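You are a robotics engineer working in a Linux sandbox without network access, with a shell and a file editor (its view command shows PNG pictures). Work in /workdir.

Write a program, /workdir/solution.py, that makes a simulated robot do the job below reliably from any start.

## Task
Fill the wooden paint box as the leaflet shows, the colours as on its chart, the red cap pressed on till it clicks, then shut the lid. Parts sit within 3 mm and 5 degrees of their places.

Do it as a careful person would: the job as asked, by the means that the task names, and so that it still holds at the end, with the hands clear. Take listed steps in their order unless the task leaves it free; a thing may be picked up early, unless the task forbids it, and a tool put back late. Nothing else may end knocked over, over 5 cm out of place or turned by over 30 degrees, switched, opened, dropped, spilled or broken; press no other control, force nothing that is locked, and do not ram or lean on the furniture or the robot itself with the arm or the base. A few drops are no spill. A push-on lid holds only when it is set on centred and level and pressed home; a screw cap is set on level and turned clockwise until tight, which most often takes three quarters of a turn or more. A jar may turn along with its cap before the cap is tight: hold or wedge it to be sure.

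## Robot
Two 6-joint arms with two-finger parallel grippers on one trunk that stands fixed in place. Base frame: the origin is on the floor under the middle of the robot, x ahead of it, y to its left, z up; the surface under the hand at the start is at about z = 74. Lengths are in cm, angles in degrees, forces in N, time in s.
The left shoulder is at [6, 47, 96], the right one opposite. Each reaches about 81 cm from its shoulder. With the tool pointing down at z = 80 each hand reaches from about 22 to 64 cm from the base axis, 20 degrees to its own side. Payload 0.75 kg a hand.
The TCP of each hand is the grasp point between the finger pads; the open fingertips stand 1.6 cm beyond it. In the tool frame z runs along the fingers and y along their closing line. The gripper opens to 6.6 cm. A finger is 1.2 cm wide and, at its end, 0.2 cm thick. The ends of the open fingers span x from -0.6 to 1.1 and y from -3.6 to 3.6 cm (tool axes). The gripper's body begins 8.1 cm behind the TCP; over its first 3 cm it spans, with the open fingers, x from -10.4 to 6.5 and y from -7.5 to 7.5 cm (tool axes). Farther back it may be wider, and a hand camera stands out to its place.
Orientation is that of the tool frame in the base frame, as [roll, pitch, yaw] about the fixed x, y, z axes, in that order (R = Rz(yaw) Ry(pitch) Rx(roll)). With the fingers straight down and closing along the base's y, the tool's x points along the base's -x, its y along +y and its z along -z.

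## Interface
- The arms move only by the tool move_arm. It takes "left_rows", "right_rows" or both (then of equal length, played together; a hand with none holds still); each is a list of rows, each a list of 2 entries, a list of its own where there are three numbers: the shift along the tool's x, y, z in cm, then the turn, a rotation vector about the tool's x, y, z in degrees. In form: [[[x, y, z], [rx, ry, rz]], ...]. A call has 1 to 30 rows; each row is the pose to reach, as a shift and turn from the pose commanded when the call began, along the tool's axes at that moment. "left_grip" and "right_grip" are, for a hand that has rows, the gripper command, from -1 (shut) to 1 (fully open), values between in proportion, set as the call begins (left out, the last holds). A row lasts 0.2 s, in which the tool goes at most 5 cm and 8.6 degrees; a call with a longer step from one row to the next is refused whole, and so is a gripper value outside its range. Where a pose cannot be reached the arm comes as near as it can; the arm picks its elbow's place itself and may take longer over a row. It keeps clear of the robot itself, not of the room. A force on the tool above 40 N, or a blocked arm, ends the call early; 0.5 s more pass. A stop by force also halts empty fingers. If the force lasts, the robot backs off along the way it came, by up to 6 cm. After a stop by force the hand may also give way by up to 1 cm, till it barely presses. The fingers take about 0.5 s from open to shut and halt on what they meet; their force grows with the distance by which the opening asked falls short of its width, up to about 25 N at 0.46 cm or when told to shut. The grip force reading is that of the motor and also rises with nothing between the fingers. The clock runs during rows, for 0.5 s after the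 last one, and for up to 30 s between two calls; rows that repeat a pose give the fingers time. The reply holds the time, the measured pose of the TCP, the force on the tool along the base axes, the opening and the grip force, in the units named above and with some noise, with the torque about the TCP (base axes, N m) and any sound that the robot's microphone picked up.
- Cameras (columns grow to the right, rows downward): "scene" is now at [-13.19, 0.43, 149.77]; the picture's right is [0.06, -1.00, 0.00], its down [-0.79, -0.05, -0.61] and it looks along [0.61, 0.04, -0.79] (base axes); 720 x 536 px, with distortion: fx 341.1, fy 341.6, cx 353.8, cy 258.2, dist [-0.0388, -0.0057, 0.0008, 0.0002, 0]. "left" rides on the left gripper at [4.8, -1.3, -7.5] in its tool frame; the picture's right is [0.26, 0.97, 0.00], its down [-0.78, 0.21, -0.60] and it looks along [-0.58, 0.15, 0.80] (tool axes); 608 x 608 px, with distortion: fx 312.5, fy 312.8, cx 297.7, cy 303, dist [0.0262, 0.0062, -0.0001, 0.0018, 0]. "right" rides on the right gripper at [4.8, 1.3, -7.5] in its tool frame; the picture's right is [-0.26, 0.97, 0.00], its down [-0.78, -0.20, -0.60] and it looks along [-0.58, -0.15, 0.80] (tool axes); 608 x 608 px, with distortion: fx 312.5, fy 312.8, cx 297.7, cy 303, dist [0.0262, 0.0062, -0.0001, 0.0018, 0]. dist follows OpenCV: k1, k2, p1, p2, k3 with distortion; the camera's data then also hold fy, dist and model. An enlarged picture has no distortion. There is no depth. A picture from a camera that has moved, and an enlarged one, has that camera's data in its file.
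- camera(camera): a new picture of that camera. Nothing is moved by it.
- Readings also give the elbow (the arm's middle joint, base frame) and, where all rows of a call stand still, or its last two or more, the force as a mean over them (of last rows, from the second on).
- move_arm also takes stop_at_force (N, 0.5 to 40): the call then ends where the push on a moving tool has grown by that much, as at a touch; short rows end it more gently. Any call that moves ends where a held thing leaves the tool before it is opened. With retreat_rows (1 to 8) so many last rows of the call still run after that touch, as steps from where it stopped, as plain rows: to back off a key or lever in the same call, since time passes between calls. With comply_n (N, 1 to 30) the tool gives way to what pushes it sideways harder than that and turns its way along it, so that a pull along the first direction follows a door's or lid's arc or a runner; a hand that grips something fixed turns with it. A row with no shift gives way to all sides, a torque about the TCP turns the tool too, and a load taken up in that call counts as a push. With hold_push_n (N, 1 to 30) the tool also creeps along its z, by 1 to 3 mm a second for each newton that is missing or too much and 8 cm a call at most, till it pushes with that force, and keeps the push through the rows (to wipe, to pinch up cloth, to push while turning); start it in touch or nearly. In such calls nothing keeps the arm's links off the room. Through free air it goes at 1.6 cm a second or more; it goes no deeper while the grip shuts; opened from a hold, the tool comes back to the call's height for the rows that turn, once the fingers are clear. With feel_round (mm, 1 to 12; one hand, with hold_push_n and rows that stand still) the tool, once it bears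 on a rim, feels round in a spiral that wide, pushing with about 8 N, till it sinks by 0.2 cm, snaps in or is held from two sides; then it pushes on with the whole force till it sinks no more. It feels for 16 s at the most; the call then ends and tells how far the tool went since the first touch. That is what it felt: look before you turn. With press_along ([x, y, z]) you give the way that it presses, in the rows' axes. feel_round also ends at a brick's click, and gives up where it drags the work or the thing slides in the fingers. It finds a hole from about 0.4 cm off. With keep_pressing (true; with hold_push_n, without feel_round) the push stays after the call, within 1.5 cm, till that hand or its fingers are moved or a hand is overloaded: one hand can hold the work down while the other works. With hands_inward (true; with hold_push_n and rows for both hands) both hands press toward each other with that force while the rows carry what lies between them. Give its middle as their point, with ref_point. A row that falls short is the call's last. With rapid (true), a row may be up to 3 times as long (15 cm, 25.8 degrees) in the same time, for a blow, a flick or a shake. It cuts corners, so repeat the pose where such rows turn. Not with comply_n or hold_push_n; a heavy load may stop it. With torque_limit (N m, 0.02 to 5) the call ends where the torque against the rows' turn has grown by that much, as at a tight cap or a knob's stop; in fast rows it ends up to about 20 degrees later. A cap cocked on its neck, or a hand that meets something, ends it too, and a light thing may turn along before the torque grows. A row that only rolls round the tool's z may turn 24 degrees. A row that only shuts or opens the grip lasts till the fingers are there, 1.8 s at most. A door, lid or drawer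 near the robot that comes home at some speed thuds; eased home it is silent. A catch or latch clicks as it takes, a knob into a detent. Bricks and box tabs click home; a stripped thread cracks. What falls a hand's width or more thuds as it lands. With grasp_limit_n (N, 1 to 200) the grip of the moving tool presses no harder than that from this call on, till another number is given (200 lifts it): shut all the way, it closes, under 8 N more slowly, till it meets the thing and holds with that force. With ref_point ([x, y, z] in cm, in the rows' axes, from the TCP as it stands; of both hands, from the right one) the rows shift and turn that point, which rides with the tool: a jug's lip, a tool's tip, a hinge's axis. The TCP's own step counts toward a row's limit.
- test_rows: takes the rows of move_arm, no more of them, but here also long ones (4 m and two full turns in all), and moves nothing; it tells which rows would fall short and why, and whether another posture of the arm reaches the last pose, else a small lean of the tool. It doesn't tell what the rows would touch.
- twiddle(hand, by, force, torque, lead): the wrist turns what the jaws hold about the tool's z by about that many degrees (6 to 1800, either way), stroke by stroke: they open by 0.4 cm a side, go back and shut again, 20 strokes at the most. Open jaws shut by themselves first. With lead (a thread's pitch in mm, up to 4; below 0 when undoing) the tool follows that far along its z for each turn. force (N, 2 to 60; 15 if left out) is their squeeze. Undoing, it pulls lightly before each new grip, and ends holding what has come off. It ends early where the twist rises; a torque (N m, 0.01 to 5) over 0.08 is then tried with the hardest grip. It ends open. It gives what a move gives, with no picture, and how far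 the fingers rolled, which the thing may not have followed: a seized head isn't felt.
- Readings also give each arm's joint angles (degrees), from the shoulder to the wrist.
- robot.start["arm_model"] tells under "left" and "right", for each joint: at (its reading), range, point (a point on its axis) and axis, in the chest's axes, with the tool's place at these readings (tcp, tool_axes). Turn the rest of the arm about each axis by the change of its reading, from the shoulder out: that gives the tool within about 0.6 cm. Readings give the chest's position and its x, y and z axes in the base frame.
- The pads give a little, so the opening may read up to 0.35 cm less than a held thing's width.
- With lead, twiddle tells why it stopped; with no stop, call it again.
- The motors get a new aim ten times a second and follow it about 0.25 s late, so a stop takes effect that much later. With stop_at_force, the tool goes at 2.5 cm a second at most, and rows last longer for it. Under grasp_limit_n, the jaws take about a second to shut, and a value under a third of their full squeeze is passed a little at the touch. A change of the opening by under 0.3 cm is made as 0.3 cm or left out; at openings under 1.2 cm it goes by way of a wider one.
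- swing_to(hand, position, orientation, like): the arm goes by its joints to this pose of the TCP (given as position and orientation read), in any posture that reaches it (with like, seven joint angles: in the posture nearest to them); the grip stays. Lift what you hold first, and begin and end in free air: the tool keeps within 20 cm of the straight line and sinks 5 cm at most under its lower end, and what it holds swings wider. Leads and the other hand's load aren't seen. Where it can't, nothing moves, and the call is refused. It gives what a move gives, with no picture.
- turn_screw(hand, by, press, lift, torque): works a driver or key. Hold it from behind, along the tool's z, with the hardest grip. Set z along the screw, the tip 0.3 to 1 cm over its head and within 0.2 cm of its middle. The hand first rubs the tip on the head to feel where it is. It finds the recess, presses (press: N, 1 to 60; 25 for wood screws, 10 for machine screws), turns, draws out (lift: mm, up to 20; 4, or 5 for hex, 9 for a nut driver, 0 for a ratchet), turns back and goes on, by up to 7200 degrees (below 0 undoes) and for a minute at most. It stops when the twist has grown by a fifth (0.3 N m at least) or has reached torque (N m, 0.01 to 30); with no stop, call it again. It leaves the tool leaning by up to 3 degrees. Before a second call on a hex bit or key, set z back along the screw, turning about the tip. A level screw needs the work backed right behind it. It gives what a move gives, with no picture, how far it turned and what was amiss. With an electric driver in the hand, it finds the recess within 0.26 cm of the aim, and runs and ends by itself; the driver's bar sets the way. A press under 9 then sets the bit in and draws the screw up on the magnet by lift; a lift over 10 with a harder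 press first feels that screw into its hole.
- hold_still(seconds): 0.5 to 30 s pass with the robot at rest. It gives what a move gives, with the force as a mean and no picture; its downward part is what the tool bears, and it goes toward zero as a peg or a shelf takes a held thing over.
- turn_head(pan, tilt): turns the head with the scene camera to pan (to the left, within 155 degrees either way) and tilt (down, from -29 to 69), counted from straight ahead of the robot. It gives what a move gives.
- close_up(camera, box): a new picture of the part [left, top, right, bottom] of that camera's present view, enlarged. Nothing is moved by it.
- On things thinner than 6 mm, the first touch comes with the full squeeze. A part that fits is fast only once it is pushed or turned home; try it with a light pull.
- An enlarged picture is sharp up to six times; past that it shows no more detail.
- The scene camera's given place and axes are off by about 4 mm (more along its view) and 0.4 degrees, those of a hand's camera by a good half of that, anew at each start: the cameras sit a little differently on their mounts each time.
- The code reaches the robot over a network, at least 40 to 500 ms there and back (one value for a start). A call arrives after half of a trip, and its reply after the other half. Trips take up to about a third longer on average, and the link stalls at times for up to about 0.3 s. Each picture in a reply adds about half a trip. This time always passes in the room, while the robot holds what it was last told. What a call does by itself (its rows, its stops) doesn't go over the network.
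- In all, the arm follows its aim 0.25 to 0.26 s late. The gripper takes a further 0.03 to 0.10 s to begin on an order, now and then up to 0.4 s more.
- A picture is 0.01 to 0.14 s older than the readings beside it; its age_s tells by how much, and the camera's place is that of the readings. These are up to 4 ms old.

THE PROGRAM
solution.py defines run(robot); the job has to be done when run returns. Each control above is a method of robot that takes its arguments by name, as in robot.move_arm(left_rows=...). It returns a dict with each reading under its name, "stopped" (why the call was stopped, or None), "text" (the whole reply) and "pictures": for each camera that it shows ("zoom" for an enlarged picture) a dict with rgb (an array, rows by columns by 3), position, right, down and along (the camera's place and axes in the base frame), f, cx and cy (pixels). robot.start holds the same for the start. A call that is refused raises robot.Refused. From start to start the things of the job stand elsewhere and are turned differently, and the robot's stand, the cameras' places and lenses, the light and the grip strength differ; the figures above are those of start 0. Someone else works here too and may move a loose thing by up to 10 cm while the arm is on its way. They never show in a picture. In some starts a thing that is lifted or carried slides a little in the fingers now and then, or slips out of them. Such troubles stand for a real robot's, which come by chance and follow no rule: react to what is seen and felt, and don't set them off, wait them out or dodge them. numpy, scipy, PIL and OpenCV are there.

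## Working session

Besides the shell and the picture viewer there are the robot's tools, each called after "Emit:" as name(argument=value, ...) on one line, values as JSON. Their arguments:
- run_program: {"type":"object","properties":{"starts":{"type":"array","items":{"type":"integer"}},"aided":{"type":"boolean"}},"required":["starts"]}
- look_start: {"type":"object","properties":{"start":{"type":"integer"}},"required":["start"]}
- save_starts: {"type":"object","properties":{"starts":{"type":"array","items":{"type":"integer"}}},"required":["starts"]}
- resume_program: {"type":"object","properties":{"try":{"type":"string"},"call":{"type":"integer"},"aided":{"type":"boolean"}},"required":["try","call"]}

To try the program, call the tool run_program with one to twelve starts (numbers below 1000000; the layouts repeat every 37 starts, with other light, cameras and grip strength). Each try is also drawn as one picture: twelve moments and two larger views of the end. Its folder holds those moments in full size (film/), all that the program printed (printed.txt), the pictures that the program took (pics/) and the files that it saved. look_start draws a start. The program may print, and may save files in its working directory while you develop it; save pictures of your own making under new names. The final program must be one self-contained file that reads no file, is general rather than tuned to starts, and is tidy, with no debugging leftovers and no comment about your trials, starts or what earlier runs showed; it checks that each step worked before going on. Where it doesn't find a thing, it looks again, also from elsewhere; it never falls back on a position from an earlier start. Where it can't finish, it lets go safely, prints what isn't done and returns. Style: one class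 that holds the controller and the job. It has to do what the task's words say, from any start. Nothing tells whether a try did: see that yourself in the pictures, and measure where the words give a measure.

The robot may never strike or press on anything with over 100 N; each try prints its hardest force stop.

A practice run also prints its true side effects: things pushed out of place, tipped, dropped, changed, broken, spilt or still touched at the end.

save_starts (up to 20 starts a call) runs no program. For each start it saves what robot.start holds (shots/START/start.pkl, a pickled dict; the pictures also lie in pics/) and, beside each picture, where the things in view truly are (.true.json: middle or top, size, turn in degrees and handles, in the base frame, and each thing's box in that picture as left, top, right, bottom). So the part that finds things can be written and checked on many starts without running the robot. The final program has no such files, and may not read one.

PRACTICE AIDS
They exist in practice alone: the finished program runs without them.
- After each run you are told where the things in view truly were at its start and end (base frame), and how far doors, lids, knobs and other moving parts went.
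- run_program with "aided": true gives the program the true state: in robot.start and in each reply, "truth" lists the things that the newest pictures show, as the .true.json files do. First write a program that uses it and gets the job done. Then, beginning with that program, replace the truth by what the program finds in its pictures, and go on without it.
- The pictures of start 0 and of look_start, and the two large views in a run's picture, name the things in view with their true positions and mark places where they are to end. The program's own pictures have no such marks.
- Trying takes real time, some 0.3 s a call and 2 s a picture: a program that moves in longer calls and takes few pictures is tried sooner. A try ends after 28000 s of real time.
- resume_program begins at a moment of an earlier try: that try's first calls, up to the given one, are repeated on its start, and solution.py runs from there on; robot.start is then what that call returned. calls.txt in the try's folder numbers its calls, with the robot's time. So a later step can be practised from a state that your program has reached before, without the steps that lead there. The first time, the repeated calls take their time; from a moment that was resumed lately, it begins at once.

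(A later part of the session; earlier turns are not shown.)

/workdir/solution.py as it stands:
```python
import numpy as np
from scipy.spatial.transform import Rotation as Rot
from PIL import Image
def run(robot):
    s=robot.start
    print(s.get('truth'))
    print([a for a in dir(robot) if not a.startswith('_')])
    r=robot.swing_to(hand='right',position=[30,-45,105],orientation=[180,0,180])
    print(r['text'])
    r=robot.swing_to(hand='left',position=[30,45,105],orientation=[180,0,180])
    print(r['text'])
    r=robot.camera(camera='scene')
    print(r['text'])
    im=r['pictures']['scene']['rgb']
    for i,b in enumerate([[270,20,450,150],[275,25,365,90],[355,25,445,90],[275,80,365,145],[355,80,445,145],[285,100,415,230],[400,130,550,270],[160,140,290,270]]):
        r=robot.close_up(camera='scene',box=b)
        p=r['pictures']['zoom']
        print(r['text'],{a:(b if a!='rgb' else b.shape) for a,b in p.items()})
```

Emit:
run_program(starts=[13], aided=true)

```text
start 13: the program ran to its end; ended at 5 s after 11 calls; force stops 0; side effects: none; picture: runs/004_start13/film.png
truly, at the start (base frame, cm): wooden paint box middle [57.2, -4.8, 74.8], turned -88.0 degrees; yellow paint pan middle [41.8, 15.4, 75.2], turned -91.0 degrees; orange paint pan middle [67.7, 34.2, 74.8], turned 135.0 degrees; red paint pan middle [55.6, 15.5, 75.2], turned -87.0 degrees; pink paint pan middle [41.8, 22.9, 75.2], turned 124.0 degrees; purple paint pan middle [55.5, 27.1, 75.2], turned -95.0 degrees; blue paint pan middle [62.4, 27.1, 75.2], turned -86.0 degrees; teal paint pan middle [49.6, 20.4, 75.2], turned 160.0 degrees; green paint pan middle [48.7, 15.4, 75.2], turned -89.0 degrees; beige paint pan middle [62.5, 15.5, 75.2], turned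 -85.0 degrees; brown paint pan middle [42.7, 28.4, 75.2], turned 8.0 degrees; grey paint pan middle [48.1, 26.9, 75.2], turned -150.0 degrees; black paint pan middle [47.9, 34.4, 74.8], turned 162.0 degrees; mixing dish middle [56.0, -40.5, 75.6], turned -92.0 degrees; lifting pad middle [38.7, -41.2, 75.7], turned 76.0 degrees; water pot middle [43.9, -33.9, 75.8], turned -104.0 degrees
truly, at the end (base frame, cm): wooden paint box middle [57.2, -4.8, 74.8], turned -88.0 degrees; yellow paint pan middle [41.8, 15.4, 75.2], turned -91.0 degrees; orange paint pan middle [67.7, 34.2, 74.8], turned 135.0 degrees; red paint pan middle [55.6, 15.5, 75.2], turned -87.0 degrees; pink paint pan middle [41.8, 22.9, 75.2], turned 124.0 degrees; purple paint pan middle [55.5, 27.1, 75.2], turned -95.0 degrees; blue paint pan middle [62.4, 27.1, 75.2], turned -86.0 degrees; teal paint pan middle [49.6, 20.4, 75.2], turned 160.0 degrees; green paint pan middle [48.7, 15.4, 75.2], turned -89.0 degrees; beige paint pan middle [62.5, 15.5, 75.2], turned -85.0 degrees; brown paint pan middle [42.7, 28.4, 75.2], turned 8.0 degrees; grey paint pan middle [48.1, 26.9, 75.2], turned -150.0 degrees; black paint pan middle [47.9, 34.4, 74.8], turned 162.0 degrees; mixing dish middle [56.0, -40.5, 75.6], turned -92.0 degrees; lifting pad middle [38.7, -41.2, 75.7], turned 76.0 degrees; water pot middle [43.9, -33.9, 75.8], turned -104.0 degrees
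, [-0.0001, 1.0, 0.0], [0.0, 0.0, 1.0]]
head pan, tilt: [-4.0, 56.9]
taken
3.91 times; it has an f, cx and cy of its own {'position': array([-13.64,  -0.49, 149.22]), 'right': array([-0.0697, -0.9976,  0.    ]), 'down': array([-0.8357,  0.0584, -0.546 ]), 'along': array([ 0.5447, -0.0381, -0.8378]), 'f': 1425.1, 'cx': 335.2, 'cy': 958.4, 'age_s': 0.036, 'rgb': (540, 720, 3)}
7.84 times; it has an f, cx and cy of its own {'position': array([-13.64,  -0.49, 149.22]), 'right': array([-0.0697, -0.9976,  0.    ]), 'down': array([-0.8357,  0.0584, -0.546 ]), 'along': array([ 0.5447, -0.0381, -0.8378]), 'f': 2856.0, 'cx': 630.9, 'cy': 1867.1, 'age_s': 0.019, 'rgb': (540, 720, 3)}
7.83 times; it has an f, cx and cy of its own {'position': array([-13.64,  -0.49, 149.22]), 'right': array([-0.0697, -0.9976,  0.    ]), 'down': array([-0.8357,  0.0584, -0.546 ]), 'along': array([ 0.5447, -0.0381, -0.8378]), 'f': 2853.1, 'cx': -9.4, 'cy': 1865.9, 'age_s': 0.033, 'rgb': (540, 720, 3)}
7.90 times; it has an f, cx and cy of its own {'position': array([-13.64,  -0.49, 149.22]), 'right': array([-0.0697, -0.9976,  0.    ]), 'down': array([-0.8357,  0.0584, -0.546 ]), 'along': array([ 0.5447, -0.0381, -0.8378]), 'f': 2879.0, 'cx': 630.9, 'cy': 1431.0, 'age_s': 0.04, 'rgb': (540, 720, 3)}
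7.89 times; it has an f, cx and cy of its own {'position': array([-13.64,  -0.49, 149.22]), 'right': array([-0.0697, -0.9976,  0.    ]), 'down': array([-0.8357,  0.0584, -0.546 ]), 'along': array([ 0.5447, -0.0381, -0.8378]), 'f': 2876.1, 'cx': -9.5, 'cy': 1430.2, 'age_s': 0.046, 'rgb': (540, 720, 3)}
4.11 times; it has an f, cx and cy of its own {'position': array([-13.64,  -0.49, 149.22]), 'right': array([-0.0697, -0.9976,  0.    ]), 'down': array([-0.8357,  0.0584, -0.546 ]), 'along': array([ 0.5447, -0.0381, -0.8378]), 'f': 1497.1, 'cx': 375.9, 'cy': 655.8, 'age_s': 0.05, 'rgb': (540, 720, 3)}
3.79 times; it has an f, cx and cy of its own {'position': array([-13.64,  -0.49, 149.22]), 'right': array([-0.0697, -0.9976,  0.    ]), 'down': array([-0.8357,  0.0584, -0.546 ]), 'along': array([ 0.5447, -0.0381, -0.8378]), 'f': 1382.5, 'cx': -106.8, 'cy': 495.1, 'age_s': 0.044, 'rgb': (540, 720, 3)}
4.09 times; it has an f, cx and cy of its own {'position': array([-13.64,  -0.49, 149.22]), 'right': array([-0.0697, -0.9976,  0.    ]), 'down': array([-0.8357,  0.0584, -0.546 ]), 'along': array([ 0.5447, -0.0381, -0.8378]), 'f': 1490.9, 'cx': 893.9, 'cy': 491.5, 'age_s': 0.017, 'rgb': (540, 720, 3)}
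```

```bash
cd /workdir; ls -R runs/004_start13; head -c 5000 runs/004_start13/printed.txt | tail -c 2600; cat runs/004_start13/calls.txt
```

```text
runs/004_start13:
calls.txt
film
film.png
pics
printed.txt
solution.py

runs/004_start13/film:
00_0s.png
01_0s.png
02_0s.png
03_4s.png
04_4s.png
05_4s.png
06_4s.png
07_4s.png
08_4s.png
09_5s.png
10_5s.png
11_5s.png

runs/004_start13/pics:
000_left.json
000_left.png
000_right.json
000_right.png
000_scene.json
000_scene.png
003_scene.json
003_scene.png
004_zoom.json
004_zoom.png
005_zoom.json
005_zoom.png
006_zoom.json
006_zoom.png
007_zoom.json
007_zoom.png
008_zoom.json
008_zoom.png
009_zoom.json
009_zoom.png
010_zoom.json
010_zoom.png
011_zoom.json
011_zoom.png
left_joint angles: [50.7, 10.4, 0.0, 76.5, 0.1, 94.2, 50.5]
left_elbow: [13.21, 38.31, 124.39]
right_position: [30.05, -44.91, 104.64]
right_orientation: [-179.9, -1.0, 180.0]
right_contact_force: [6.1, 2.3, 4.2]
right_torque: [-0.07, 0.15, -0.08]
right_width: 6.59
right_finger_force: 0.0
right_joint angles: [5.0, -21.5, 0.0, 114.3, 0.0, 88.2, 4.9]
right_elbow: [0.61, -47.5, 126.1]
chest position: [0.01, -0.0, 96.01]
chest axes: [[1.0, -0.0001, 0.0], [0.0001, 1.0, 0.0], [0.0, 0.0, 1.0]]
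head pan, tilt: [-4.0, 56.9]
clock: 3.6
left_position: [30.1, 44.9, 104.67]
left_orientation: [179.9, -1.0, -180.0]
left_contact_force: [6.6, -2.2, 3.6]
left_torque: [0.08, 0.07, 0.12]
left_width: 6.59
left_finger_force: 0.1
left_joint angles: [5.1, -21.5, 0.0, 114.2, -0.1, 88.2, 5.0]
left_elbow: [0.61, 47.5, 126.11]
right_position: [30.01, -44.9, 104.6]
right_orientation: [-179.9, -1.0, -179.9]
right_contact_force: [6.0, 1.6, 2.4]
right_torque: [-0.03, 0.03, -0.13]
right_width: 6.59
right_finger_force: 0.0
right_joint angles: [5.0, -21.6, 0.0, 114.4, 0.0, 88.2, 4.8]
right_elbow: [0.5, -47.49, 126.09]
chest position: [0.01, -0.0, 96.01]
chest axes: [[1.0, 0.0001, 0.0], [-0.0001, 1.0, 0.0], [0.0, 0.0, 1.0]]
head pan, tilt: [-4.0, 56.9]
taken
3.91 times; it has an f, cx and cy of its own {'position': array([-13.64,  -0.49, 149.22]), 'right': array([-0.0697, -0.9976,  0.    ]), 'down': array([-0.8357,  0.0584, -0.546 ]), 'along': array([ 0.5447, -0.0381, -0.8378]), 'f': 1425.1, 'cx': 335.2, 'cy': 958.4, 'age_s': 0.036, 'rgb': (540, 720, 3)}
7.84 times; it has an f, cx and cy of its own {'position': array([-13.64,  -0.49, 149.22]), 'right': array([-0.0697, -0.9976,  0.    ]), 'down': array([-0.8357,  0.0584, -0.546 ]), 'along': array([ 0.5447, -0.0381, -0.8378]), 'f': 2856.0, 'cx': 630.9, 'cy': 1867.1, 'age_s': 0.019, 'rgb': (540, 720, 3)}
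7.83 times; it has an f, cx and cy of its own {'position': array([-13.64,  -0.49, 149.22]), 'right': array([-0.0697, -0.9976,  0.    ]), 'down': array([-0.8357,  0.0584, -0.546 ]), 'along': array([ 0.5447, -0.0381, -0.8378]), 'f': 2853.1, 'cx': -9.4, 'cy': 1865.9, 'age_s': 0.033, 'rgb': (540, 720, 3)}
7.90 times; it has an f, cx and cy of its own {'position': array([-13.64,  -0.49, 149.22]), 'right': array([-0.0697, -0.9976,  0.    ]), 'down': array([-0.8357,  0.0584, -0.546 ]), 'along': array([ 0.5447, -0.0381, -0.8378]), 'f': 2879.0, 'cx': 630.9, 'cy': 1431.0, 'age_s': 0.04, 'rgb': (540, 720, 3)}
7.89 times; it has an f, cx and cy of its own {'position': array([-13.64,  -0.49, 149.22]), 'right': array([-0.0697, -0.9976,  0.    ]), 'down':1 1.9 s swing_to
2 3.6 s swing_to
3 3.7 s camera
4 3.9 s close_up
5 4.0 s close_up
6 4.2 s close_up
7 4.3 s close_up
8 4.5 s close_up
9 4.6 s close_up
10 4.8 s close_up
11 4.9 s close_up
```

View /workdir/runs/004_start13/film.png

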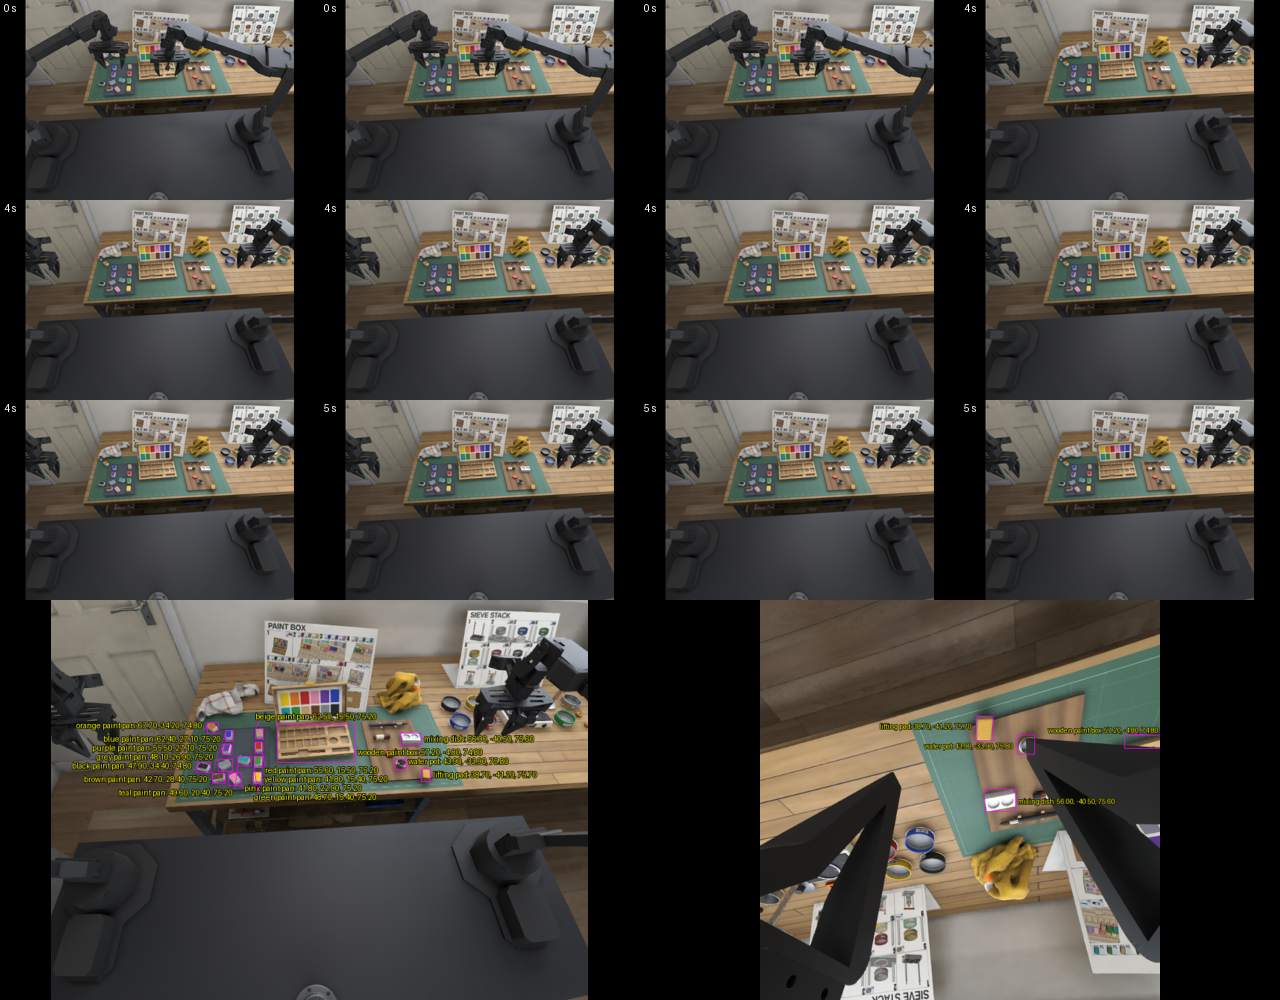

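```bash
cd /workdir; grep -n "^\[" runs/004_start13/printed.txt | cut -c1-600; cat > tools/tile.py <<'E'
import sys, numpy as np, cv2, os
from PIL import Image
out=sys.argv[1]; ncol=int(sys.argv[2]); sc=float(sys.argv[3]); fs=sys.argv[4:]
ims=[]
for f in fs:
    a=np.array(Image.open(f).convert('RGB'))
    if sc!=1: a=cv2.resize(a,None,fx=sc,fy=sc,interpolation=cv2.INTER_AREA if sc<1 else cv2.INTER_CUBIC)
    cv2.putText(a,os.path.basename(f)[:-4],(3,14),0,0.45,(255,255,0),1)
    ims.append(a)
H=max(a.shape[0] for a in ims);W=max(a.shape[1] for a in ims)
n=-(-len(ims)//ncol)
o=np.zeros((n*H,ncol*W,3),np.uint8)
for i,a in enumerate(ims): o[i//ncol*H:i//ncol*H+a.shape[0],i%ncol*W:i%ncol*W+a.shape[1]]=a
Image.fromarray(o).save(out)
E
P=runs/004_start13/pics; python3 tools/tile.py view/a.png 2 1 $P/005_zoom.png $P/006_zoom.png $P/007_zoom.png $P/008_zoom.png;  python3 tools/tile.py view/b.png 2 1 $P/004_zoom.png $P/009_zoom.png $P/010_zoom.png $P/011_zoom.png
```

```text
1:[{'name': 'wooden paint box', 'centre': [57.2, -4.8, 74.8], 'size': [27.0, 15.0, 1.7], 'yaw': -88.0, 'tilt': 0, 'foot_top_z': [74.0, 75.7]}, {'name': 'yellow paint pan', 'centre': [41.8, 15.4, 75.2], 'size': [2.4, 3.8, 1.7], 'yaw': -91.0, 'tilt': 0, 'foot_top_z': [74.4, 76.1]}, {'name': 'orange paint pan', 'centre': [67.7, 34.2, 74.8], 'size': [2.4, 3.8, 1.7], 'yaw': 135.0, 'tilt': 0, 'foot_top_z': [74.0, 75.7]}, {'name': 'red paint pan', 'centre': [55.6, 15.5, 75.2], 'size': [2.4, 3.8, 1.7], 'yaw': -87.0, 'tilt': 0, 'foot_top_z': [74.4, 76.1]}, {'name': 'pink paint pan', 'centre': [41.8, 22
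2:['Refused', 'start']
```

View /workdir/view/a.png

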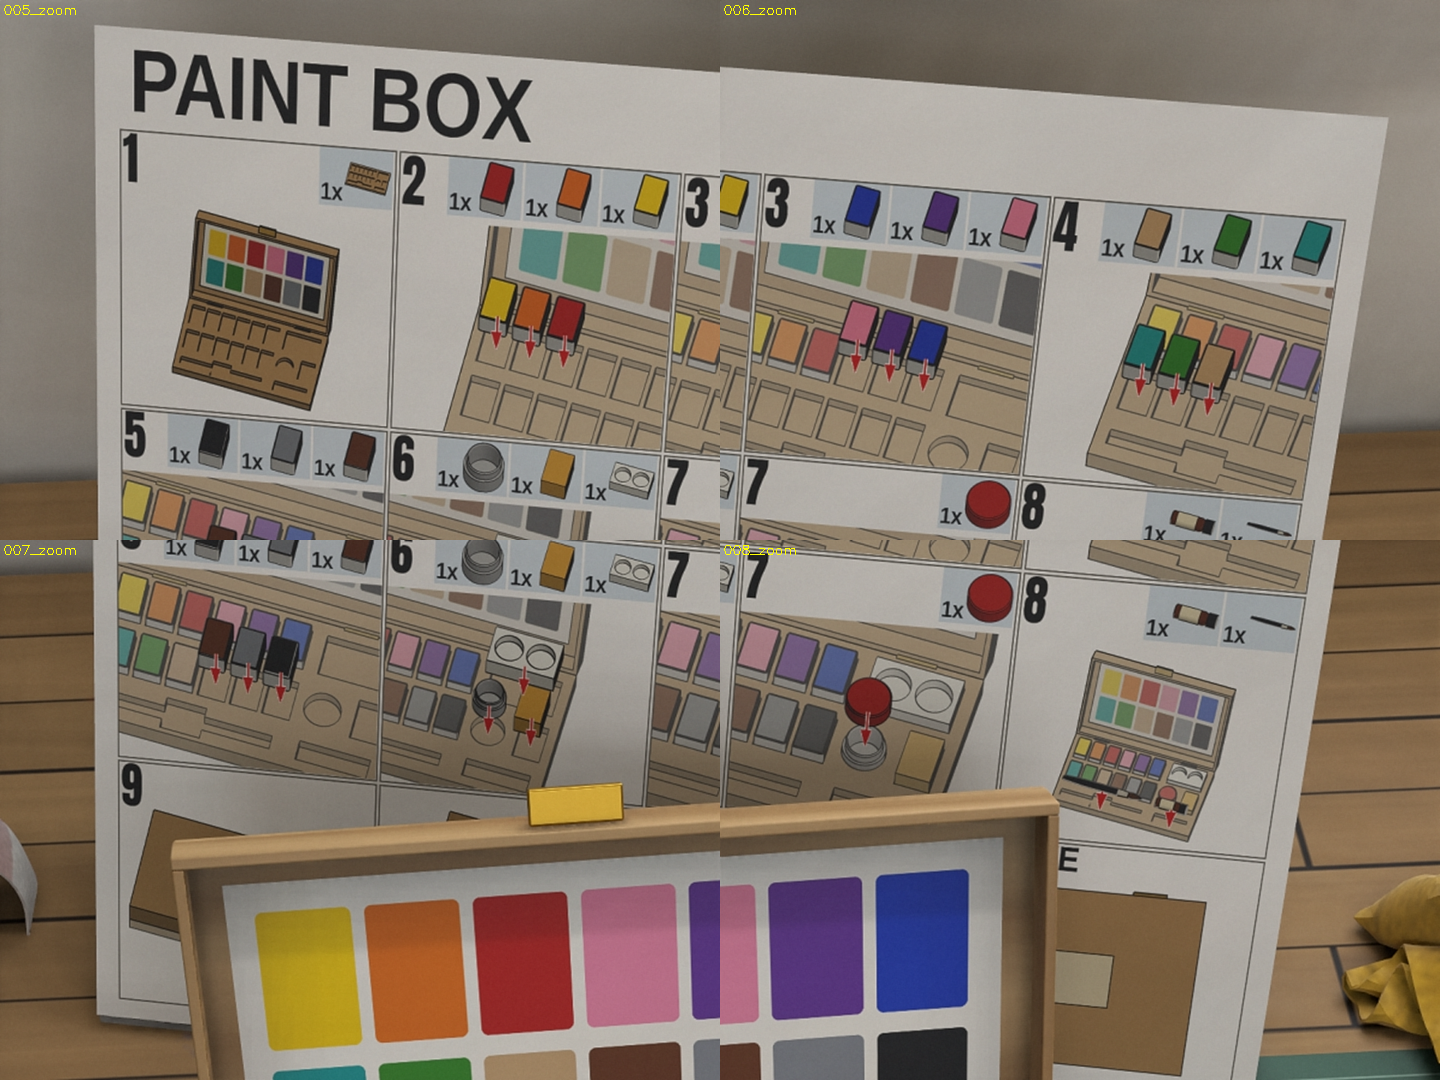

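View /workdir/view/b.png

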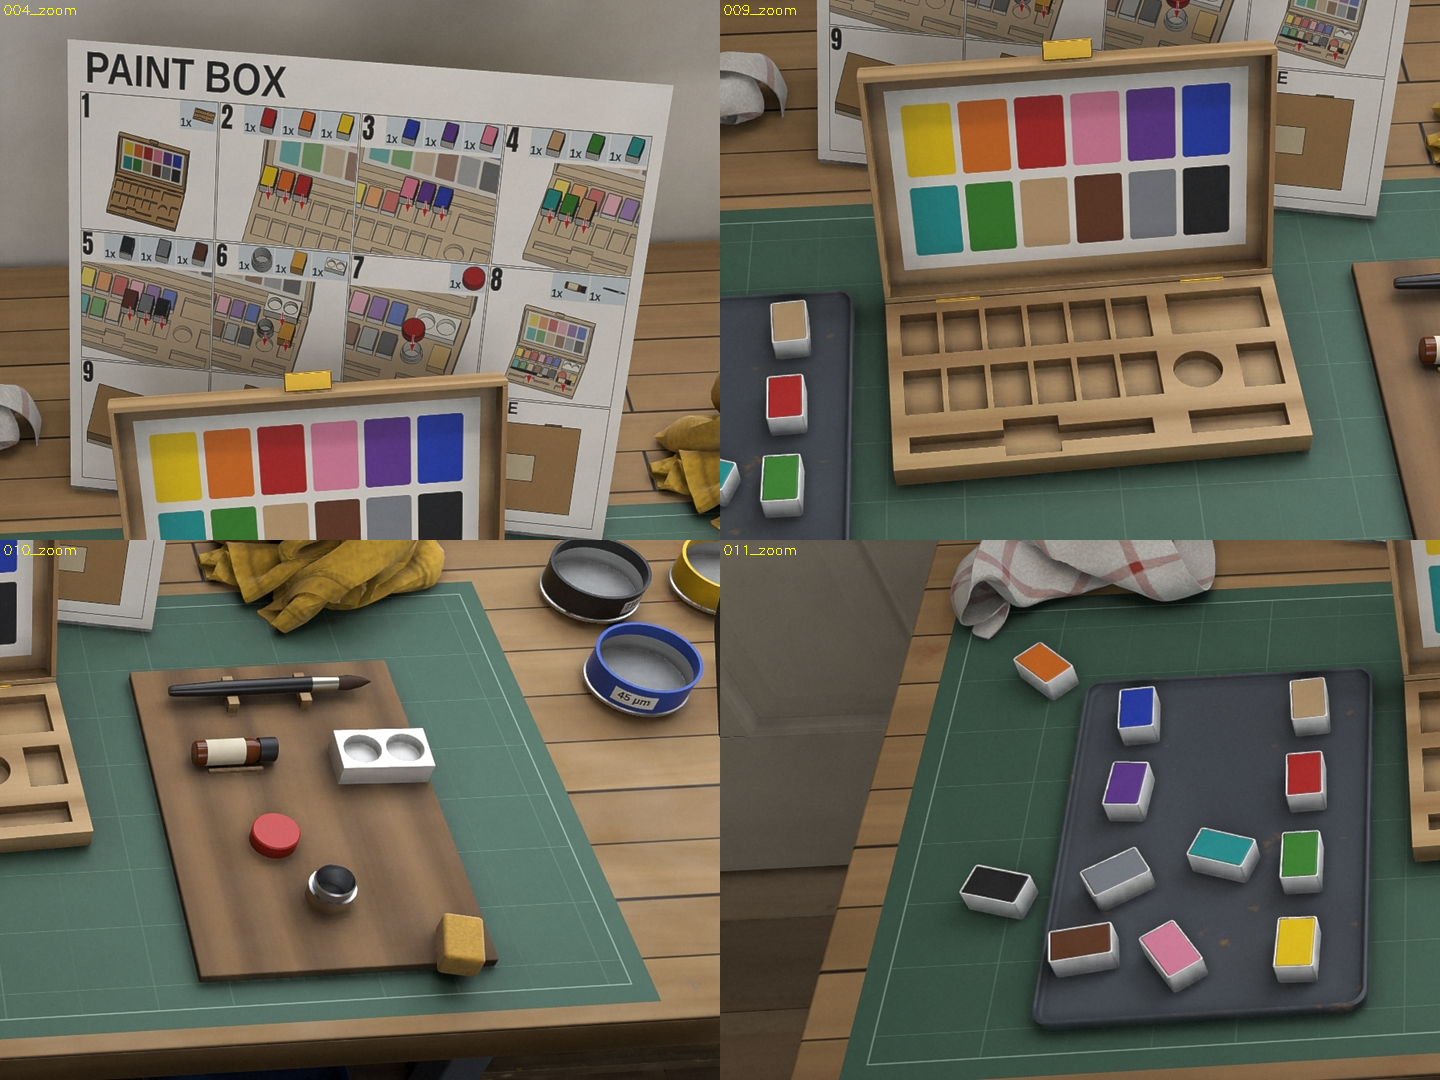

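```bash
cd /workdir; mkdir -p exp; cat > exp/base.py <<'E'
import numpy as np, time, pickle
from scipy.spatial.transform import Rotation as Rot
from PIL import Image
np.set_printoptions(precision=2,suppress=True,linewidth=200)
def rpy(R): return Rot.from_matrix(R).as_euler('xyz',degrees=True)
def mat(e): return Rot.from_euler('xyz',e,degrees=True).as_matrix()
def rv(v): return Rot.from_rotvec(v,degrees=True).as_matrix()
def tov(R): return Rot.from_matrix(R).as_rotvec(degrees=True)
def proj(p,X):
    X=np.atleast_2d(X)-p['position']
    x=X@p['right']/(X@p['along']); y=X@p['down']/(X@p['along'])
    if 'dist' in p:
        k1,k2,p1,p2,k3=p['dist']; r2=x*x+y*y; g=1+k1*r2+k2*r2*r2
        x,y=x*g+2*p1*x*y+p2*(r2+2*x*x), y*g+p1*(r2+2*y*y)+2*p2*x*y
    return np.c_[p['cx']+p['f']*x,p['cy']+p.get('fy',p['f'])*y]
class B:
    def __init__(s,robot):
        s.r=robot; s.last=robot.start; s.cmd={}
        for h in('left','right'): s.cmd[h]=s.pose(h)
    def pose(s,h): return np.array(s.last[h+'_position']),mat(s.last[h+'_orientation'])
    def swing(s,h,p,R,**k):
        s.last=s.r.swing_to(hand=h,position=list(map(float,p)),orientation=list(map(float,rpy(R))),**k); s.cmd[h]=(np.array(p,float),R); return s.last
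    def move(s,h,p,R=None,step=3,turn=7,hold=0,grip=None,**k):
        p0,R0=s.cmd[h]; R=R0 if R is None else R
        d=R0.T@(np.array(p,float)-p0); w=tov(R0.T@R)
        n=int(max(1,np.ceil(np.linalg.norm(d)/step),np.ceil(np.linalg.norm(w)/turn)))
        rows=[[(d*i/n).tolist(),(w*i/n).tolist()] for i in range(1,n+1)]; rows+=[rows[-1]]*hold
        a={h+'_rows':rows}
        if grip is not None: a[h+'_grip']=grip
        s.last=s.r.move_arm(**a,**k); s.cmd[h]=(np.array(p,float),R); return s.last
    def rep(s,h,tag=''):
        p,R=s.pose(h); c,C=s.cmd[h]
        print(tag,h,'t',s.last['clock'],'pos',p,'err',p-c,'rot',tov(R@C.T),'F',s.last[h+'_contact_force'],'w',s.last[h+'_width'],s.last[h+'_finger_force'],'q',s.last[h+'_joint angles'],s.last['stopped'])
    def zoom(s,X,half,cam='scene',p=None):
        p=p or s.scene
        u,v=proj(p,X)[0]
        H,W=p['rgb'].shape[:2]; hv=half*(0.75 if cam=='scene' else 1)
        u=np.clip(u,half,W-half); v=np.clip(v,hv,H-hv)
        return s.r.close_up(camera=cam,box=[int(u-half),int(v-hv),int(u+half),int(v+hv)])['pictures']['zoom']
DOWN=mat([180,0,180])
def Rz(a): return rv([0,0,a])
E
cat > exp/e2.py <<'E'
def run(robot):
    b=B(robot); b.scene=robot.start['pictures']['scene']
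    b.swing('right',[30,-45,105],DOWN)
    t=time.time(); r=b.move('left',[35,10,105],DOWN); print(r['text'],r.keys(),r['pictures'].keys(),time.time()-t)
    b.swing('left',[30,5,105],DOWN@rv([0,0,90])); b.rep('left')
    b.zoom([30,5,112],90)
    b.swing('left',[25,5,110],rv([0,-45,0])@DOWN); b.rep('left')
    b.zoom([20,5,115],110)
    b.swing('left',[25,-5,112],rv([-90,0,0])@DOWN); b.rep('left')
    b.zoom([25,2,112],90)
    b.swing('left',[25,-5,112],rv([-90,0,0])@DOWN@rv([0,0,90])); b.rep('left')
    b.zoom([25,2,112],90)
    b.move('left',b.cmd['left'][0],grip=-1,hold=3); b.rep('left')
    b.zoom([25,-2,112],60)
    robot.camera(camera='left')
    b.swing('left',[30,25,100],DOWN); b.rep('left')
    for i in range(3):
        b.last=robot.hold_still(seconds=1); b.rep('left','hold')
    for d in ([0,0,-5],[0,0,-.2],[0,0,-.2],[0,0,.2],[0,0,.2],[0,0,.2],[0,0,.2],[.1,0,0],[.1,0,0],[.1,0,0],[.1,0,0],[.1,0,0],[-.1,0,0],[-.1,0,0],[-.1,0,0],[-.1,0,0],[-.1,0,0],[0,.1,0],[0,.1,0],[0,.1,0],[0,.1,0],[0,.1,0],[0,-.1,0],[0,-.1,0],[0,-.1,0],[0,-.1,0],[0,-.1,0]):
        b.move('left',b.cmd['left'][0]+d); b.rep('left',str(d))
    print(time.time()-t)
E
cat exp/base.py exp/e2.py > solution.py
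```

```text
(no output)
```

Emit:
run_program(starts=[13])

```text
start 13: the program ran to its end; ended at 45 s after 44 calls; force stops 0; side effects: none; picture: runs/005_start13/film.png
truly, at the start (base frame, cm): wooden paint box middle [57.2, -4.8, 74.8], turned -88.0 degrees; yellow paint pan middle [41.8, 15.4, 75.2], turned -91.0 degrees; orange paint pan middle [67.7, 34.2, 74.8], turned 135.0 degrees; red paint pan middle [55.6, 15.5, 75.2], turned -87.0 degrees; pink paint pan middle [41.8, 22.9, 75.2], turned 124.0 degrees; purple paint pan middle [55.5, 27.1, 75.2], turned -95.0 degrees; blue paint pan middle [62.4, 27.1, 75.2], turned -86.0 degrees; teal paint pan middle [49.6, 20.4, 75.2], turned 160.0 degrees; green paint pan middle [48.7, 15.4, 75.2], turned -89.0 degrees; beige paint pan middle [62.5, 15.5, 75.2], turned -85.0 degrees; brown paint pan middle [42.7, 28.4, 75.2], turned 8.0 degrees; grey paint pan middle [48.1, 26.9, 75.2], turned -150.0 degrees; black paint pan middle [47.9, 34.4, 74.8], turned 162.0 degrees; mixing dish middle [56.0, -40.5, 75.6], turned -92.0 degrees; lifting pad middle [38.7, -41.2, 75.7], turned 76.0 degrees; water pot middle [43.9, -33.9, 75.8], turned -104.0 degrees
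truly, at the end (base frame, cm): wooden paint box middle [57.2, -4.8, 74.8], turned -88.0 degrees; yellow paint pan middle [41.8, 15.4, 75.2], turned -91.0 degrees; orange paint pan middle [67.7, 34.2, 74.8], turned 135.0 degrees; red paint pan middle [55.6, 15.5, 75.2], turned -87.0 degrees; pink paint pan middle [41.8, 22.9, 75.2], turned 124.0 degrees; purple paint pan middle [55.5, 27.1, 75.2], turned -95.0 degrees; blue paint pan middle [62.4, 27.1, 75.2], turned -86.0 degrees; teal paint pan middle [49.6, 20.4, 75.2], turned 160.0 degrees; green paint pan middle [48.7, 15.4, 75.2], turned -89.0 degrees; beige paint pan middle [62.5, 15.5, 75.2], turned -85.0 degrees; brown paint pan middle [42.7, 28.4, 75.2], turned 8.0 degrees; grey paint pan middle [48.1, 26.9, 75.2], turned -150.0 degrees; black paint pan middle [47.9, 34.4, 74.8], turned 162.0 degrees; mixing dish middle [56.0, -40.5, 75.6], turned -92.0 degrees; lifting pad middle [38.7, -41.2, 75.7], turned 76.0 degrees; water pot middle [43.9, -33.9, 75.8], turned -104.0 degrees
-0.2, 69.0, 42.3] None
[-0.1, 0, 0] left t 34.4 pos [30.09 25.19 94.86] err [-0.21  0.19 -0.54] rot [ 0.9  0.6 -0. ] F [-1.5, 1.0, 1.2] w 0.0 26.4 q [42.3, -1.7, 0.0, 113.8, -0.2, 68.9, 42.3] None
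[-0.1, 0, 0] left t 35.3 pos [30.09 25.19 94.87] err [-0.11  0.19 -0.53] rot [ 0.9  0.6 -0. ] F [0.6, -1.3, -0.1] w 0.0 25.7 q [42.3, -1.7, 0.0, 113.8, -0.2, 68.9, 42.3] None
[-0.1, 0, 0] left t 36.1 pos [30.1  25.17 94.86] err [ 0.    0.17 -0.54] rot [ 0.9  0.6 -0. ] F [2.6, -2.3, 1.7] w 0.0 25.5 q [42.3, -1.6, 0.0, 113.8, -0.2, 68.8, 42.3] None
[-0.1, 0, 0] left t 36.9 pos [30.09 25.17 94.86] err [ 0.09  0.17 -0.54] rot [ 0.9  0.6 -0. ] F [4.4, -3.1, 0.8] w 0.0 25.9 q [42.3, -1.7, 0.0, 113.8, -0.2, 68.9, 42.3] None
[0, 0.1, 0] left t 37.7 pos [30.08 25.18 94.86] err [ 0.08  0.08 -0.54] rot [ 0.9  0.6 -0. ] F [4.8, -5.7, 0.3] w 0.0 26.2 q [42.3, -1.7, 0.0, 113.9, -0.2, 68.9, 42.3] None
[0, 0.1, 0] left t 38.5 pos [30.07 25.19 94.85] err [ 0.07 -0.01 -0.55] rot [ 0.9  0.6 -0. ] F [5.5, -4.1, 0.6] w 0.0 25.9 q [42.3, -1.7, 0.0, 113.9, -0.2, 68.9, 42.3] None
[0, 0.1, 0] left t 39.3 pos [29.93 25.35 94.69] err [-0.07  0.05 -0.71] rot [ 1.1   0.8  -0.01] F [7.1, -6.5, 0.3] w 0.0 25.8 q [42.3, -1.7, 0.0, 114.3, -0.2, 68.8, 42.3] None
[0, 0.1, 0] left t 40.1 pos [29.92 25.36 94.68] err [-0.08 -0.04 -0.72] rot [ 1.1   0.8  -0.01] F [6.0, -6.5, 0.3] w 0.0 26.5 q [42.3, -1.8, 0.0, 114.3, -0.2, 68.8, 42.3] None
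[0, 0.1, 0] left t 41.0 pos [29.91 25.4  94.68] err [-0.09 -0.1  -0.72] rot [ 1.1   0.8  -0.11] F [6.3, -7.5, 0.0] w 0.0 25.5 q [42.3, -1.8, 0.0, 114.4, -0.2, 68.8, 42.2] None
[0, -0.1, 0] left t 41.8 pos [29.92 25.42 94.66] err [-0.08  0.02 -0.74] rot [ 1.1   0.8  -0.11] F [5.7, -6.1, 0.3] w 0.0 25.4 q [42.2, -1.8, 0.0, 114.4, -0.2, 68.7, 42.2] None
[0, -0.1, 0] left t 42.6 pos [29.92 25.42 94.66] err [-0.08  0.12 -0.74] rot [ 1.1   0.8  -0.11] F [3.7, -2.7, -0.3] w 0.0 25.8 q [42.2, -1.8, 0.0, 114.5, -0.2, 68.7, 42.2] None
[0, -0.1, 0] left t 43.5 pos [29.92 25.42 94.66] err [-0.08  0.22 -0.74] rot [ 1.1   0.8  -0.11] F [3.9, -1.9, -0.6] w 0.0 25.7 q [42.2, -1.8, 0.0, 114.5, -0.2, 68.7, 42.2] None
[0, -0.1, 0] left t 44.4 pos [29.92 25.42 94.66] err [-0.08  0.32 -0.74] rot [ 1.1   0.8  -0.11] F [1.9, -0.9, -0.4] w 0.0 25.6 q [42.2, -1.8, 0.0, 114.5, -0.2, 68.7, 42.2] None
[0, -0.1, 0] left t 45.2 pos [29.9  25.43 94.67] err [-0.1   0.43 -0.73] rot [ 1.1   0.9  -0.01] F [0.1, 1.9, -2.3] w 0.0 25.7 q [42.2, -1.8, 0.0, 114.5, -0.2, 68.8, 42.3] None
59.27918028831482
```

```bash
cd /workdir; R=$(ls -d runs/* | tail -1); cat $R/printed.txt; ls $R/pics/*.png
```

```text
clock: 3.1
left_position: [35.16, 10.24, 105.05]
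left_orientation: [179.8, -0.2, -180.0]
left_contact_force: [-8.6, 11.6, -6.4]
left_torque: [-0.09, -0.04, -0.09]
left_width: 6.59
left_finger_force: 0.1
left_joint angles: [51.6, 23.2, 0.0, 59.6, 0.1, 97.6, 51.5]
left_elbow: [16.71, 33.5, 121.21]
right_position: [30.01, -44.91, 104.6]
right_orientation: [-179.9, -1.0, 180.0]
right_contact_force: [6.2, 1.5, 3.0]
right_torque: [-0.06, 0.11, -0.13]
right_width: 6.59
right_finger_force: 0.0
right_joint angles: [5.0, -21.5, 0.0, 114.4, 0.0, 88.2, 4.9]
right_elbow: [0.5, -47.49, 126.09]
left joints allow a turn about the tool's z of: [220.0, -120.0]
chest position: [0.01, -0.0, 96.01]
chest axes: [[1.0, 0.0, 0.0], [0.0, 1.0, 0.0], [0.0, 0.0, 1.0]]
head pan, tilt: [-4.0, 56.9] dict_keys(['stopped', 'text', 'clock', 'left_position', 'left_orientation', 'left_contact_force', 'left_torque', 'left_width', 'left_finger_force', 'left_joint angles', 'left_elbow', 'right_position', 'right_orientation', 'right_contact_force', 'right_torque', 'right_width', 'right_finger_force', 'right_joint angles', 'right_elbow', "left joints allow a turn about the tool's z of", 'chest position', 'chest axes', 'head pan, tilt', 'pictures']) dict_keys([]) 1.3290073871612549
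 left t 5.0 pos [ 30.13   5.27 104.06] err [ 0.13  0.27 -0.94] rot [1.3  0.71 0.81] F [-8.2, 15.3, -7.0] w 6.59 0.1 q [60.0, 27.2, 0.0, 55.1, -0.1, 99.3, -29.3] None
 left t 7.4 pos [ 25.13   4.71 108.58] err [ 0.13 -0.29 -1.42] rot [2.09 0.96 0.03] F [2.0, -12.8, 4.1] w 6.59 0.3 q [83.0, 14.2, 0.0, 77.1, -44.0, 85.7, 84.4] None
 left t 10.8 pos [ 24.99  -5.51 110.2 ] err [-0.01 -0.51 -1.8 ] rot [1.6  0.7  0.09] F [4.9, -10.3, -2.3] w 6.59 0.1 q [59.8, 9.8, 0.0, 107.5, -53.6, -38.7, 136.4] None
solution.py:52: UserWarning: Gimbal lock detected. Setting third angle to zero since it is not possible to uniquely determine all angles.
  b.swing('left',[25,-5,112],rv([-90,0,0])@DOWN@rv([0,0,90])); b.rep('left')
 left t 12.9 pos [ 24.93  -5.4  110.14] err [-0.07 -0.4  -1.86] rot [ 1.9   1.29 -0.3 ] F [4.6, -7.6, -2.1] w 6.59 0.1 q [59.6, 9.7, 0.0, 107.6, -54.5, -38.8, 47.7] None
 left t 14.8 pos [ 24.89  -5.37 110.17] err [-0.11 -0.37 -1.83] rot [ 1.91  0.59 -0.4 ] F [1.8, -6.8, -3.2] w 0.0 25.7 q [59.6, 9.6, 0.0, 107.6, -54.7, -38.9, 47.1] None
 left t 18.2 pos [29.73 24.97 98.97] err [-0.27 -0.03 -1.03] rot [ 1.4   1.   -0.21] F [0.7, -3.3, -3.4] w 0.0 25.5 q [43.0, -3.9, 0.0, 108.2, -0.3, 77.4, 42.8] None
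hold left t 19.8 pos [29.76 25.02 98.97] err [-0.24  0.02 -1.03] rot [ 1.4   1.1  -0.11] F [1.4, -2.2, -3.9] w 0.0 25.6 q [42.9, -3.9, 0.0, 108.2, -0.3, 77.5, 42.8] None
hold left t 21.4 pos [29.77 25.02 99.  ] err [-0.23  0.02 -1.  ] rot [ 1.4   1.   -0.11] F [1.8, -1.5, -2.3] w 0.0 25.5 q [42.9, -4.0, 0.0, 108.2, -0.3, 77.5, 42.8] None
hold left t 23.0 pos [29.78 25.02 99.02] err [-0.22  0.02 -0.98] rot [ 1.3   1.   -0.11] F [0.8, -3.5, -3.2] w 0.0 26.3 q [42.9, -4.0, 0.0, 108.1, -0.3, 77.5, 42.8] None
[0, 0, -5] left t 24.0 pos [29.84 25.02 94.87] err [-0.16  0.02 -0.13] rot [ 0.4  0.1 -0.1] F [0.0, -1.3, 3.8] w 0.0 25.7 q [42.8, -2.2, 0.0, 114.4, -0.3, 68.1, 42.8] None
[0, 0, -0.2] left t 24.8 pos [29.92 24.96 94.6 ] err [-0.08 -0.04 -0.2 ] rot [ 0.4  0.1 -0.1] F [-0.2, -1.8, 4.5] w 0.0 25.5 q [42.8, -1.9, 0.0, 114.6, -0.3, 67.6, 42.8] None
[0, 0, -0.2] left t 25.6 pos [29.88 24.98 94.36] err [-0.12 -0.02 -0.24] rot [ 0.5  0.1 -0.1] F [-0.4, -2.1, 4.7] w 0.0 25.6 q [42.8, -1.7, 0.0, 115.0, -0.3, 67.2, 42.8] None
[0, 0, 0.2] left t 26.4 pos [29.83 25.08 94.34] err [-0.17  0.08 -0.46] rot [ 0.6  0.3 -0. ] F [-2.5, 1.7, 0.3] w 0.0 26.0 q [42.8, -1.7, 0.0, 115.0, -0.3, 67.4, 42.8] None
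[0, 0, 0.2] left t 27.2 pos [29.77 25.15 94.36] err [-0.23  0.15 -0.64] rot [ 0.9  0.5 -0. ] F [-0.5, -0.5, -0.9] w 0.0 25.9 q [42.7, -1.7, 0.0, 115.0, -0.3, 67.7, 42.8] None
[0, 0, 0.2] left t 28.0 pos [29.67 25.25 94.34] err [-0.33  0.25 -0.86] rot [ 1.1   0.8  -0.01] F [-2.2, 0.0, -2.1] w 0.0 25.6 q [42.7, -1.7, 0.0, 115.0, -0.3, 68.1, 42.8] None
[0, 0, 0.2] left t 28.8 pos [29.6  25.31 94.4 ] err [-0.4   0.31 -1.  ] rot [ 1.3   1.   -0.01] F [-3.4, 3.1, -4.2] w 0.0 26.1 q [42.7, -1.7, 0.0, 114.8, -0.3, 68.6, 42.8] None
[0.1, 0, 0] left t 29.6 pos [29.67 25.26 94.54] err [-0.43  0.26 -0.86] rot [ 1.3   1.   -0.01] F [-4.1, 2.3, -4.6] w 0.0 26.3 q [42.7, -1.7, 0.0, 114.6, -0.3, 68.8, 42.8] None
[0.1, 0, 0] left t 30.4 pos [29.74 25.2  94.64] err [-0.46  0.2  -0.76] rot [ 1.2   0.9  -0.01] F [-5.3, 3.4, -3.4] w 0.0 25.9 q [42.7, -1.7, 0.0, 114.4, -0.3, 68.8, 42.8] None
[0.1, 0, 0] left t 31.2 pos [29.8  25.22 94.67] err [-0.5   0.22 -0.73] rot [ 1.1   0.9  -0.01] F [-5.8, 3.7, -2.4] w 0.0 26.3 q [42.6, -1.7, 0.0, 114.3, -0.3, 68.8, 42.6] None
[0.1, 0, 0] left t 32.0 pos [29.96 25.13 94.83] err [-0.44  0.13 -0.57] rot [ 1.    0.7  -0.01] F [-8.2, 5.5, -2.4] w 0.0 25.9 q [42.5, -1.7, 0.0, 113.9, -0.3, 68.9, 42.5] None
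[0.1, 0, 0] left t 32.8 pos [30.05 25.22 94.85] err [-0.45  0.22 -0.55] rot [ 1.    0.7  -0.01] F [-7.2, 4.9, -0.8] w 0.0 26.2 q [42.3, -1.7, 0.0, 113.9, -0.3, 68.9, 42.3] None
[-0.1, 0, 0] left t 33.6 pos [30.07 25.21 94.86] err [-0.33  0.21 -0.54] rot [ 0.9  0.6 -0. ] F [-4.6, 3.0, -0.7] w 0.0 25.8 q [42.3, -1.7, 0.0, 113.8, -0.2, 69.0, 42.3] None
[-0.1, 0, 0] left t 34.4 pos [30.09 25.19 94.86] err [-0.21  0.19 -0.54] rot [ 0.9  0.6 -0. ] F [-1.5, 1.0, 1.2] w 0.0 26.4 q [42.3, -1.7, 0.0, 113.8, -0.2, 68.9, 42.3] None
[-0.1, 0, 0] left t 35.3 pos [30.09 25.19 94.87] err [-0.11  0.19 -0.53] rot [ 0.9  0.6 -0. ] F [0.6, -1.3, -0.1] w 0.0 25.7 q [42.3, -1.7, 0.0, 113.8, -0.2, 68.9, 42.3] None
[-0.1, 0, 0] left t 36.1 pos [30.1  25.17 94.86] err [ 0.    0.17 -0.54] rot [ 0.9  0.6 -0. ] F [2.6, -2.3, 1.7] w 0.0 25.5 q [42.3, -1.6, 0.0, 113.8, -0.2, 68.8, 42.3] None
[-0.1, 0, 0] left t 36.9 pos [30.09 25.17 94.86] err [ 0.09  0.17 -0.54] rot [ 0.9  0.6 -0. ] F [4.4, -3.1, 0.8] w 0.0 25.9 q [42.3, -1.7, 0.0, 113.8, -0.2, 68.9, 42.3] None
[0, 0.1, 0] left t 37.7 pos [30.08 25.18 94.86] err [ 0.08  0.08 -0.54] rot [ 0.9  0.6 -0. ] F [4.8, -5.7, 0.3] w 0.0 26.2 q [42.3, -1.7, 0.0, 113.9, -0.2, 68.9, 42.3] None
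[0, 0.1, 0] left t 38.5 pos [30.07 25.19 94.85] err [ 0.07 -0.01 -0.55] rot [ 0.9  0.6 -0. ] F [5.5, -4.1, 0.6] w 0.0 25.9 q [42.3, -1.7, 0.0, 113.9, -0.2, 68.9, 42.3] None
[0, 0.1, 0] left t 39.3 pos [29.93 25.35 94.69] err [-0.07  0.05 -0.71] rot [ 1.1   0.8  -0.01] F [7.1, -6.5, 0.3] w 0.0 25.8 q [42.3, -1.7, 0.0, 114.3, -0.2, 68.8, 42.3] None
[0, 0.1, 0] left t 40.1 pos [29.92 25.36 94.68] err [-0.08 -0.04 -0.72] rot [ 1.1   0.8  -0.01] F [6.0, -6.5, 0.3] w 0.0 26.5 q [42.3, -1.8, 0.0, 114.3, -0.2, 68.8, 42.3] None
[0, 0.1, 0] left t 41.0 pos [29.91 25.4  94.68] err [-0.09 -0.1  -0.72] rot [ 1.1   0.8  -0.11] F [6.3, -7.5, 0.0] w 0.0 25.5 q [42.3, -1.8, 0.0, 114.4, -0.2, 68.8, 42.2] None
[0, -0.1, 0] left t 41.8 pos [29.92 25.42 94.66] err [-0.08  0.02 -0.74] rot [ 1.1   0.8  -0.11] F [5.7, -6.1, 0.3] w 0.0 25.4 q [42.2, -1.8, 0.0, 114.4, -0.2, 68.7, 42.2] None
[0, -0.1, 0] left t 42.6 pos [29.92 25.42 94.66] err [-0.08  0.12 -0.74] rot [ 1.1   0.8  -0.11] F [3.7, -2.7, -0.3] w 0.0 25.8 q [42.2, -1.8, 0.0, 114.5, -0.2, 68.7, 42.2] None
[0, -0.1, 0] left t 43.5 pos [29.92 25.42 94.66] err [-0.08  0.22 -0.74] rot [ 1.1   0.8  -0.11] F [3.9, -1.9, -0.6] w 0.0 25.7 q [42.2, -1.8, 0.0, 114.5, -0.2, 68.7, 42.2] None
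[0, -0.1, 0] left t 44.4 pos [29.92 25.42 94.66] err [-0.08  0.32 -0.74] rot [ 1.1   0.8  -0.11] F [1.9, -0.9, -0.4] w 0.0 25.6 q [42.2, -1.8, 0.0, 114.5, -0.2, 68.7, 42.2] None
[0, -0.1, 0] left t 45.2 pos [29.9  25.43 94.67] err [-0.1   0.43 -0.73] rot [ 1.1   0.9  -0.01] F [0.1, 1.9, -2.3] w 0.0 25.7 q [42.2, -1.8, 0.0, 114.5, -0.2, 68.8, 42.3] None
59.27918028831482
runs/005_start13/pics/000_left.png
runs/005_start13/pics/000_right.png
runs/005_start13/pics/000_scene.png
runs/005_start13/pics/004_zoom.png
runs/005_start13/pics/007_zoom.png
runs/005_start13/pics/010_zoom.png
runs/005_start13/pics/012_zoom.png
runs/005_start13/pics/014_zoom.png
runs/005_start13/pics/015_left.png
```

```bash
cd /workdir; P=runs/005_start13/pics; python3 tools/tile.py view/a.png 3 0.9 $P/004_zoom.png $P/007_zoom.png $P/010_zoom.png $P/012_zoom.png $P/014_zoom.png $P/015_left.png
```

```text
(no output)
```

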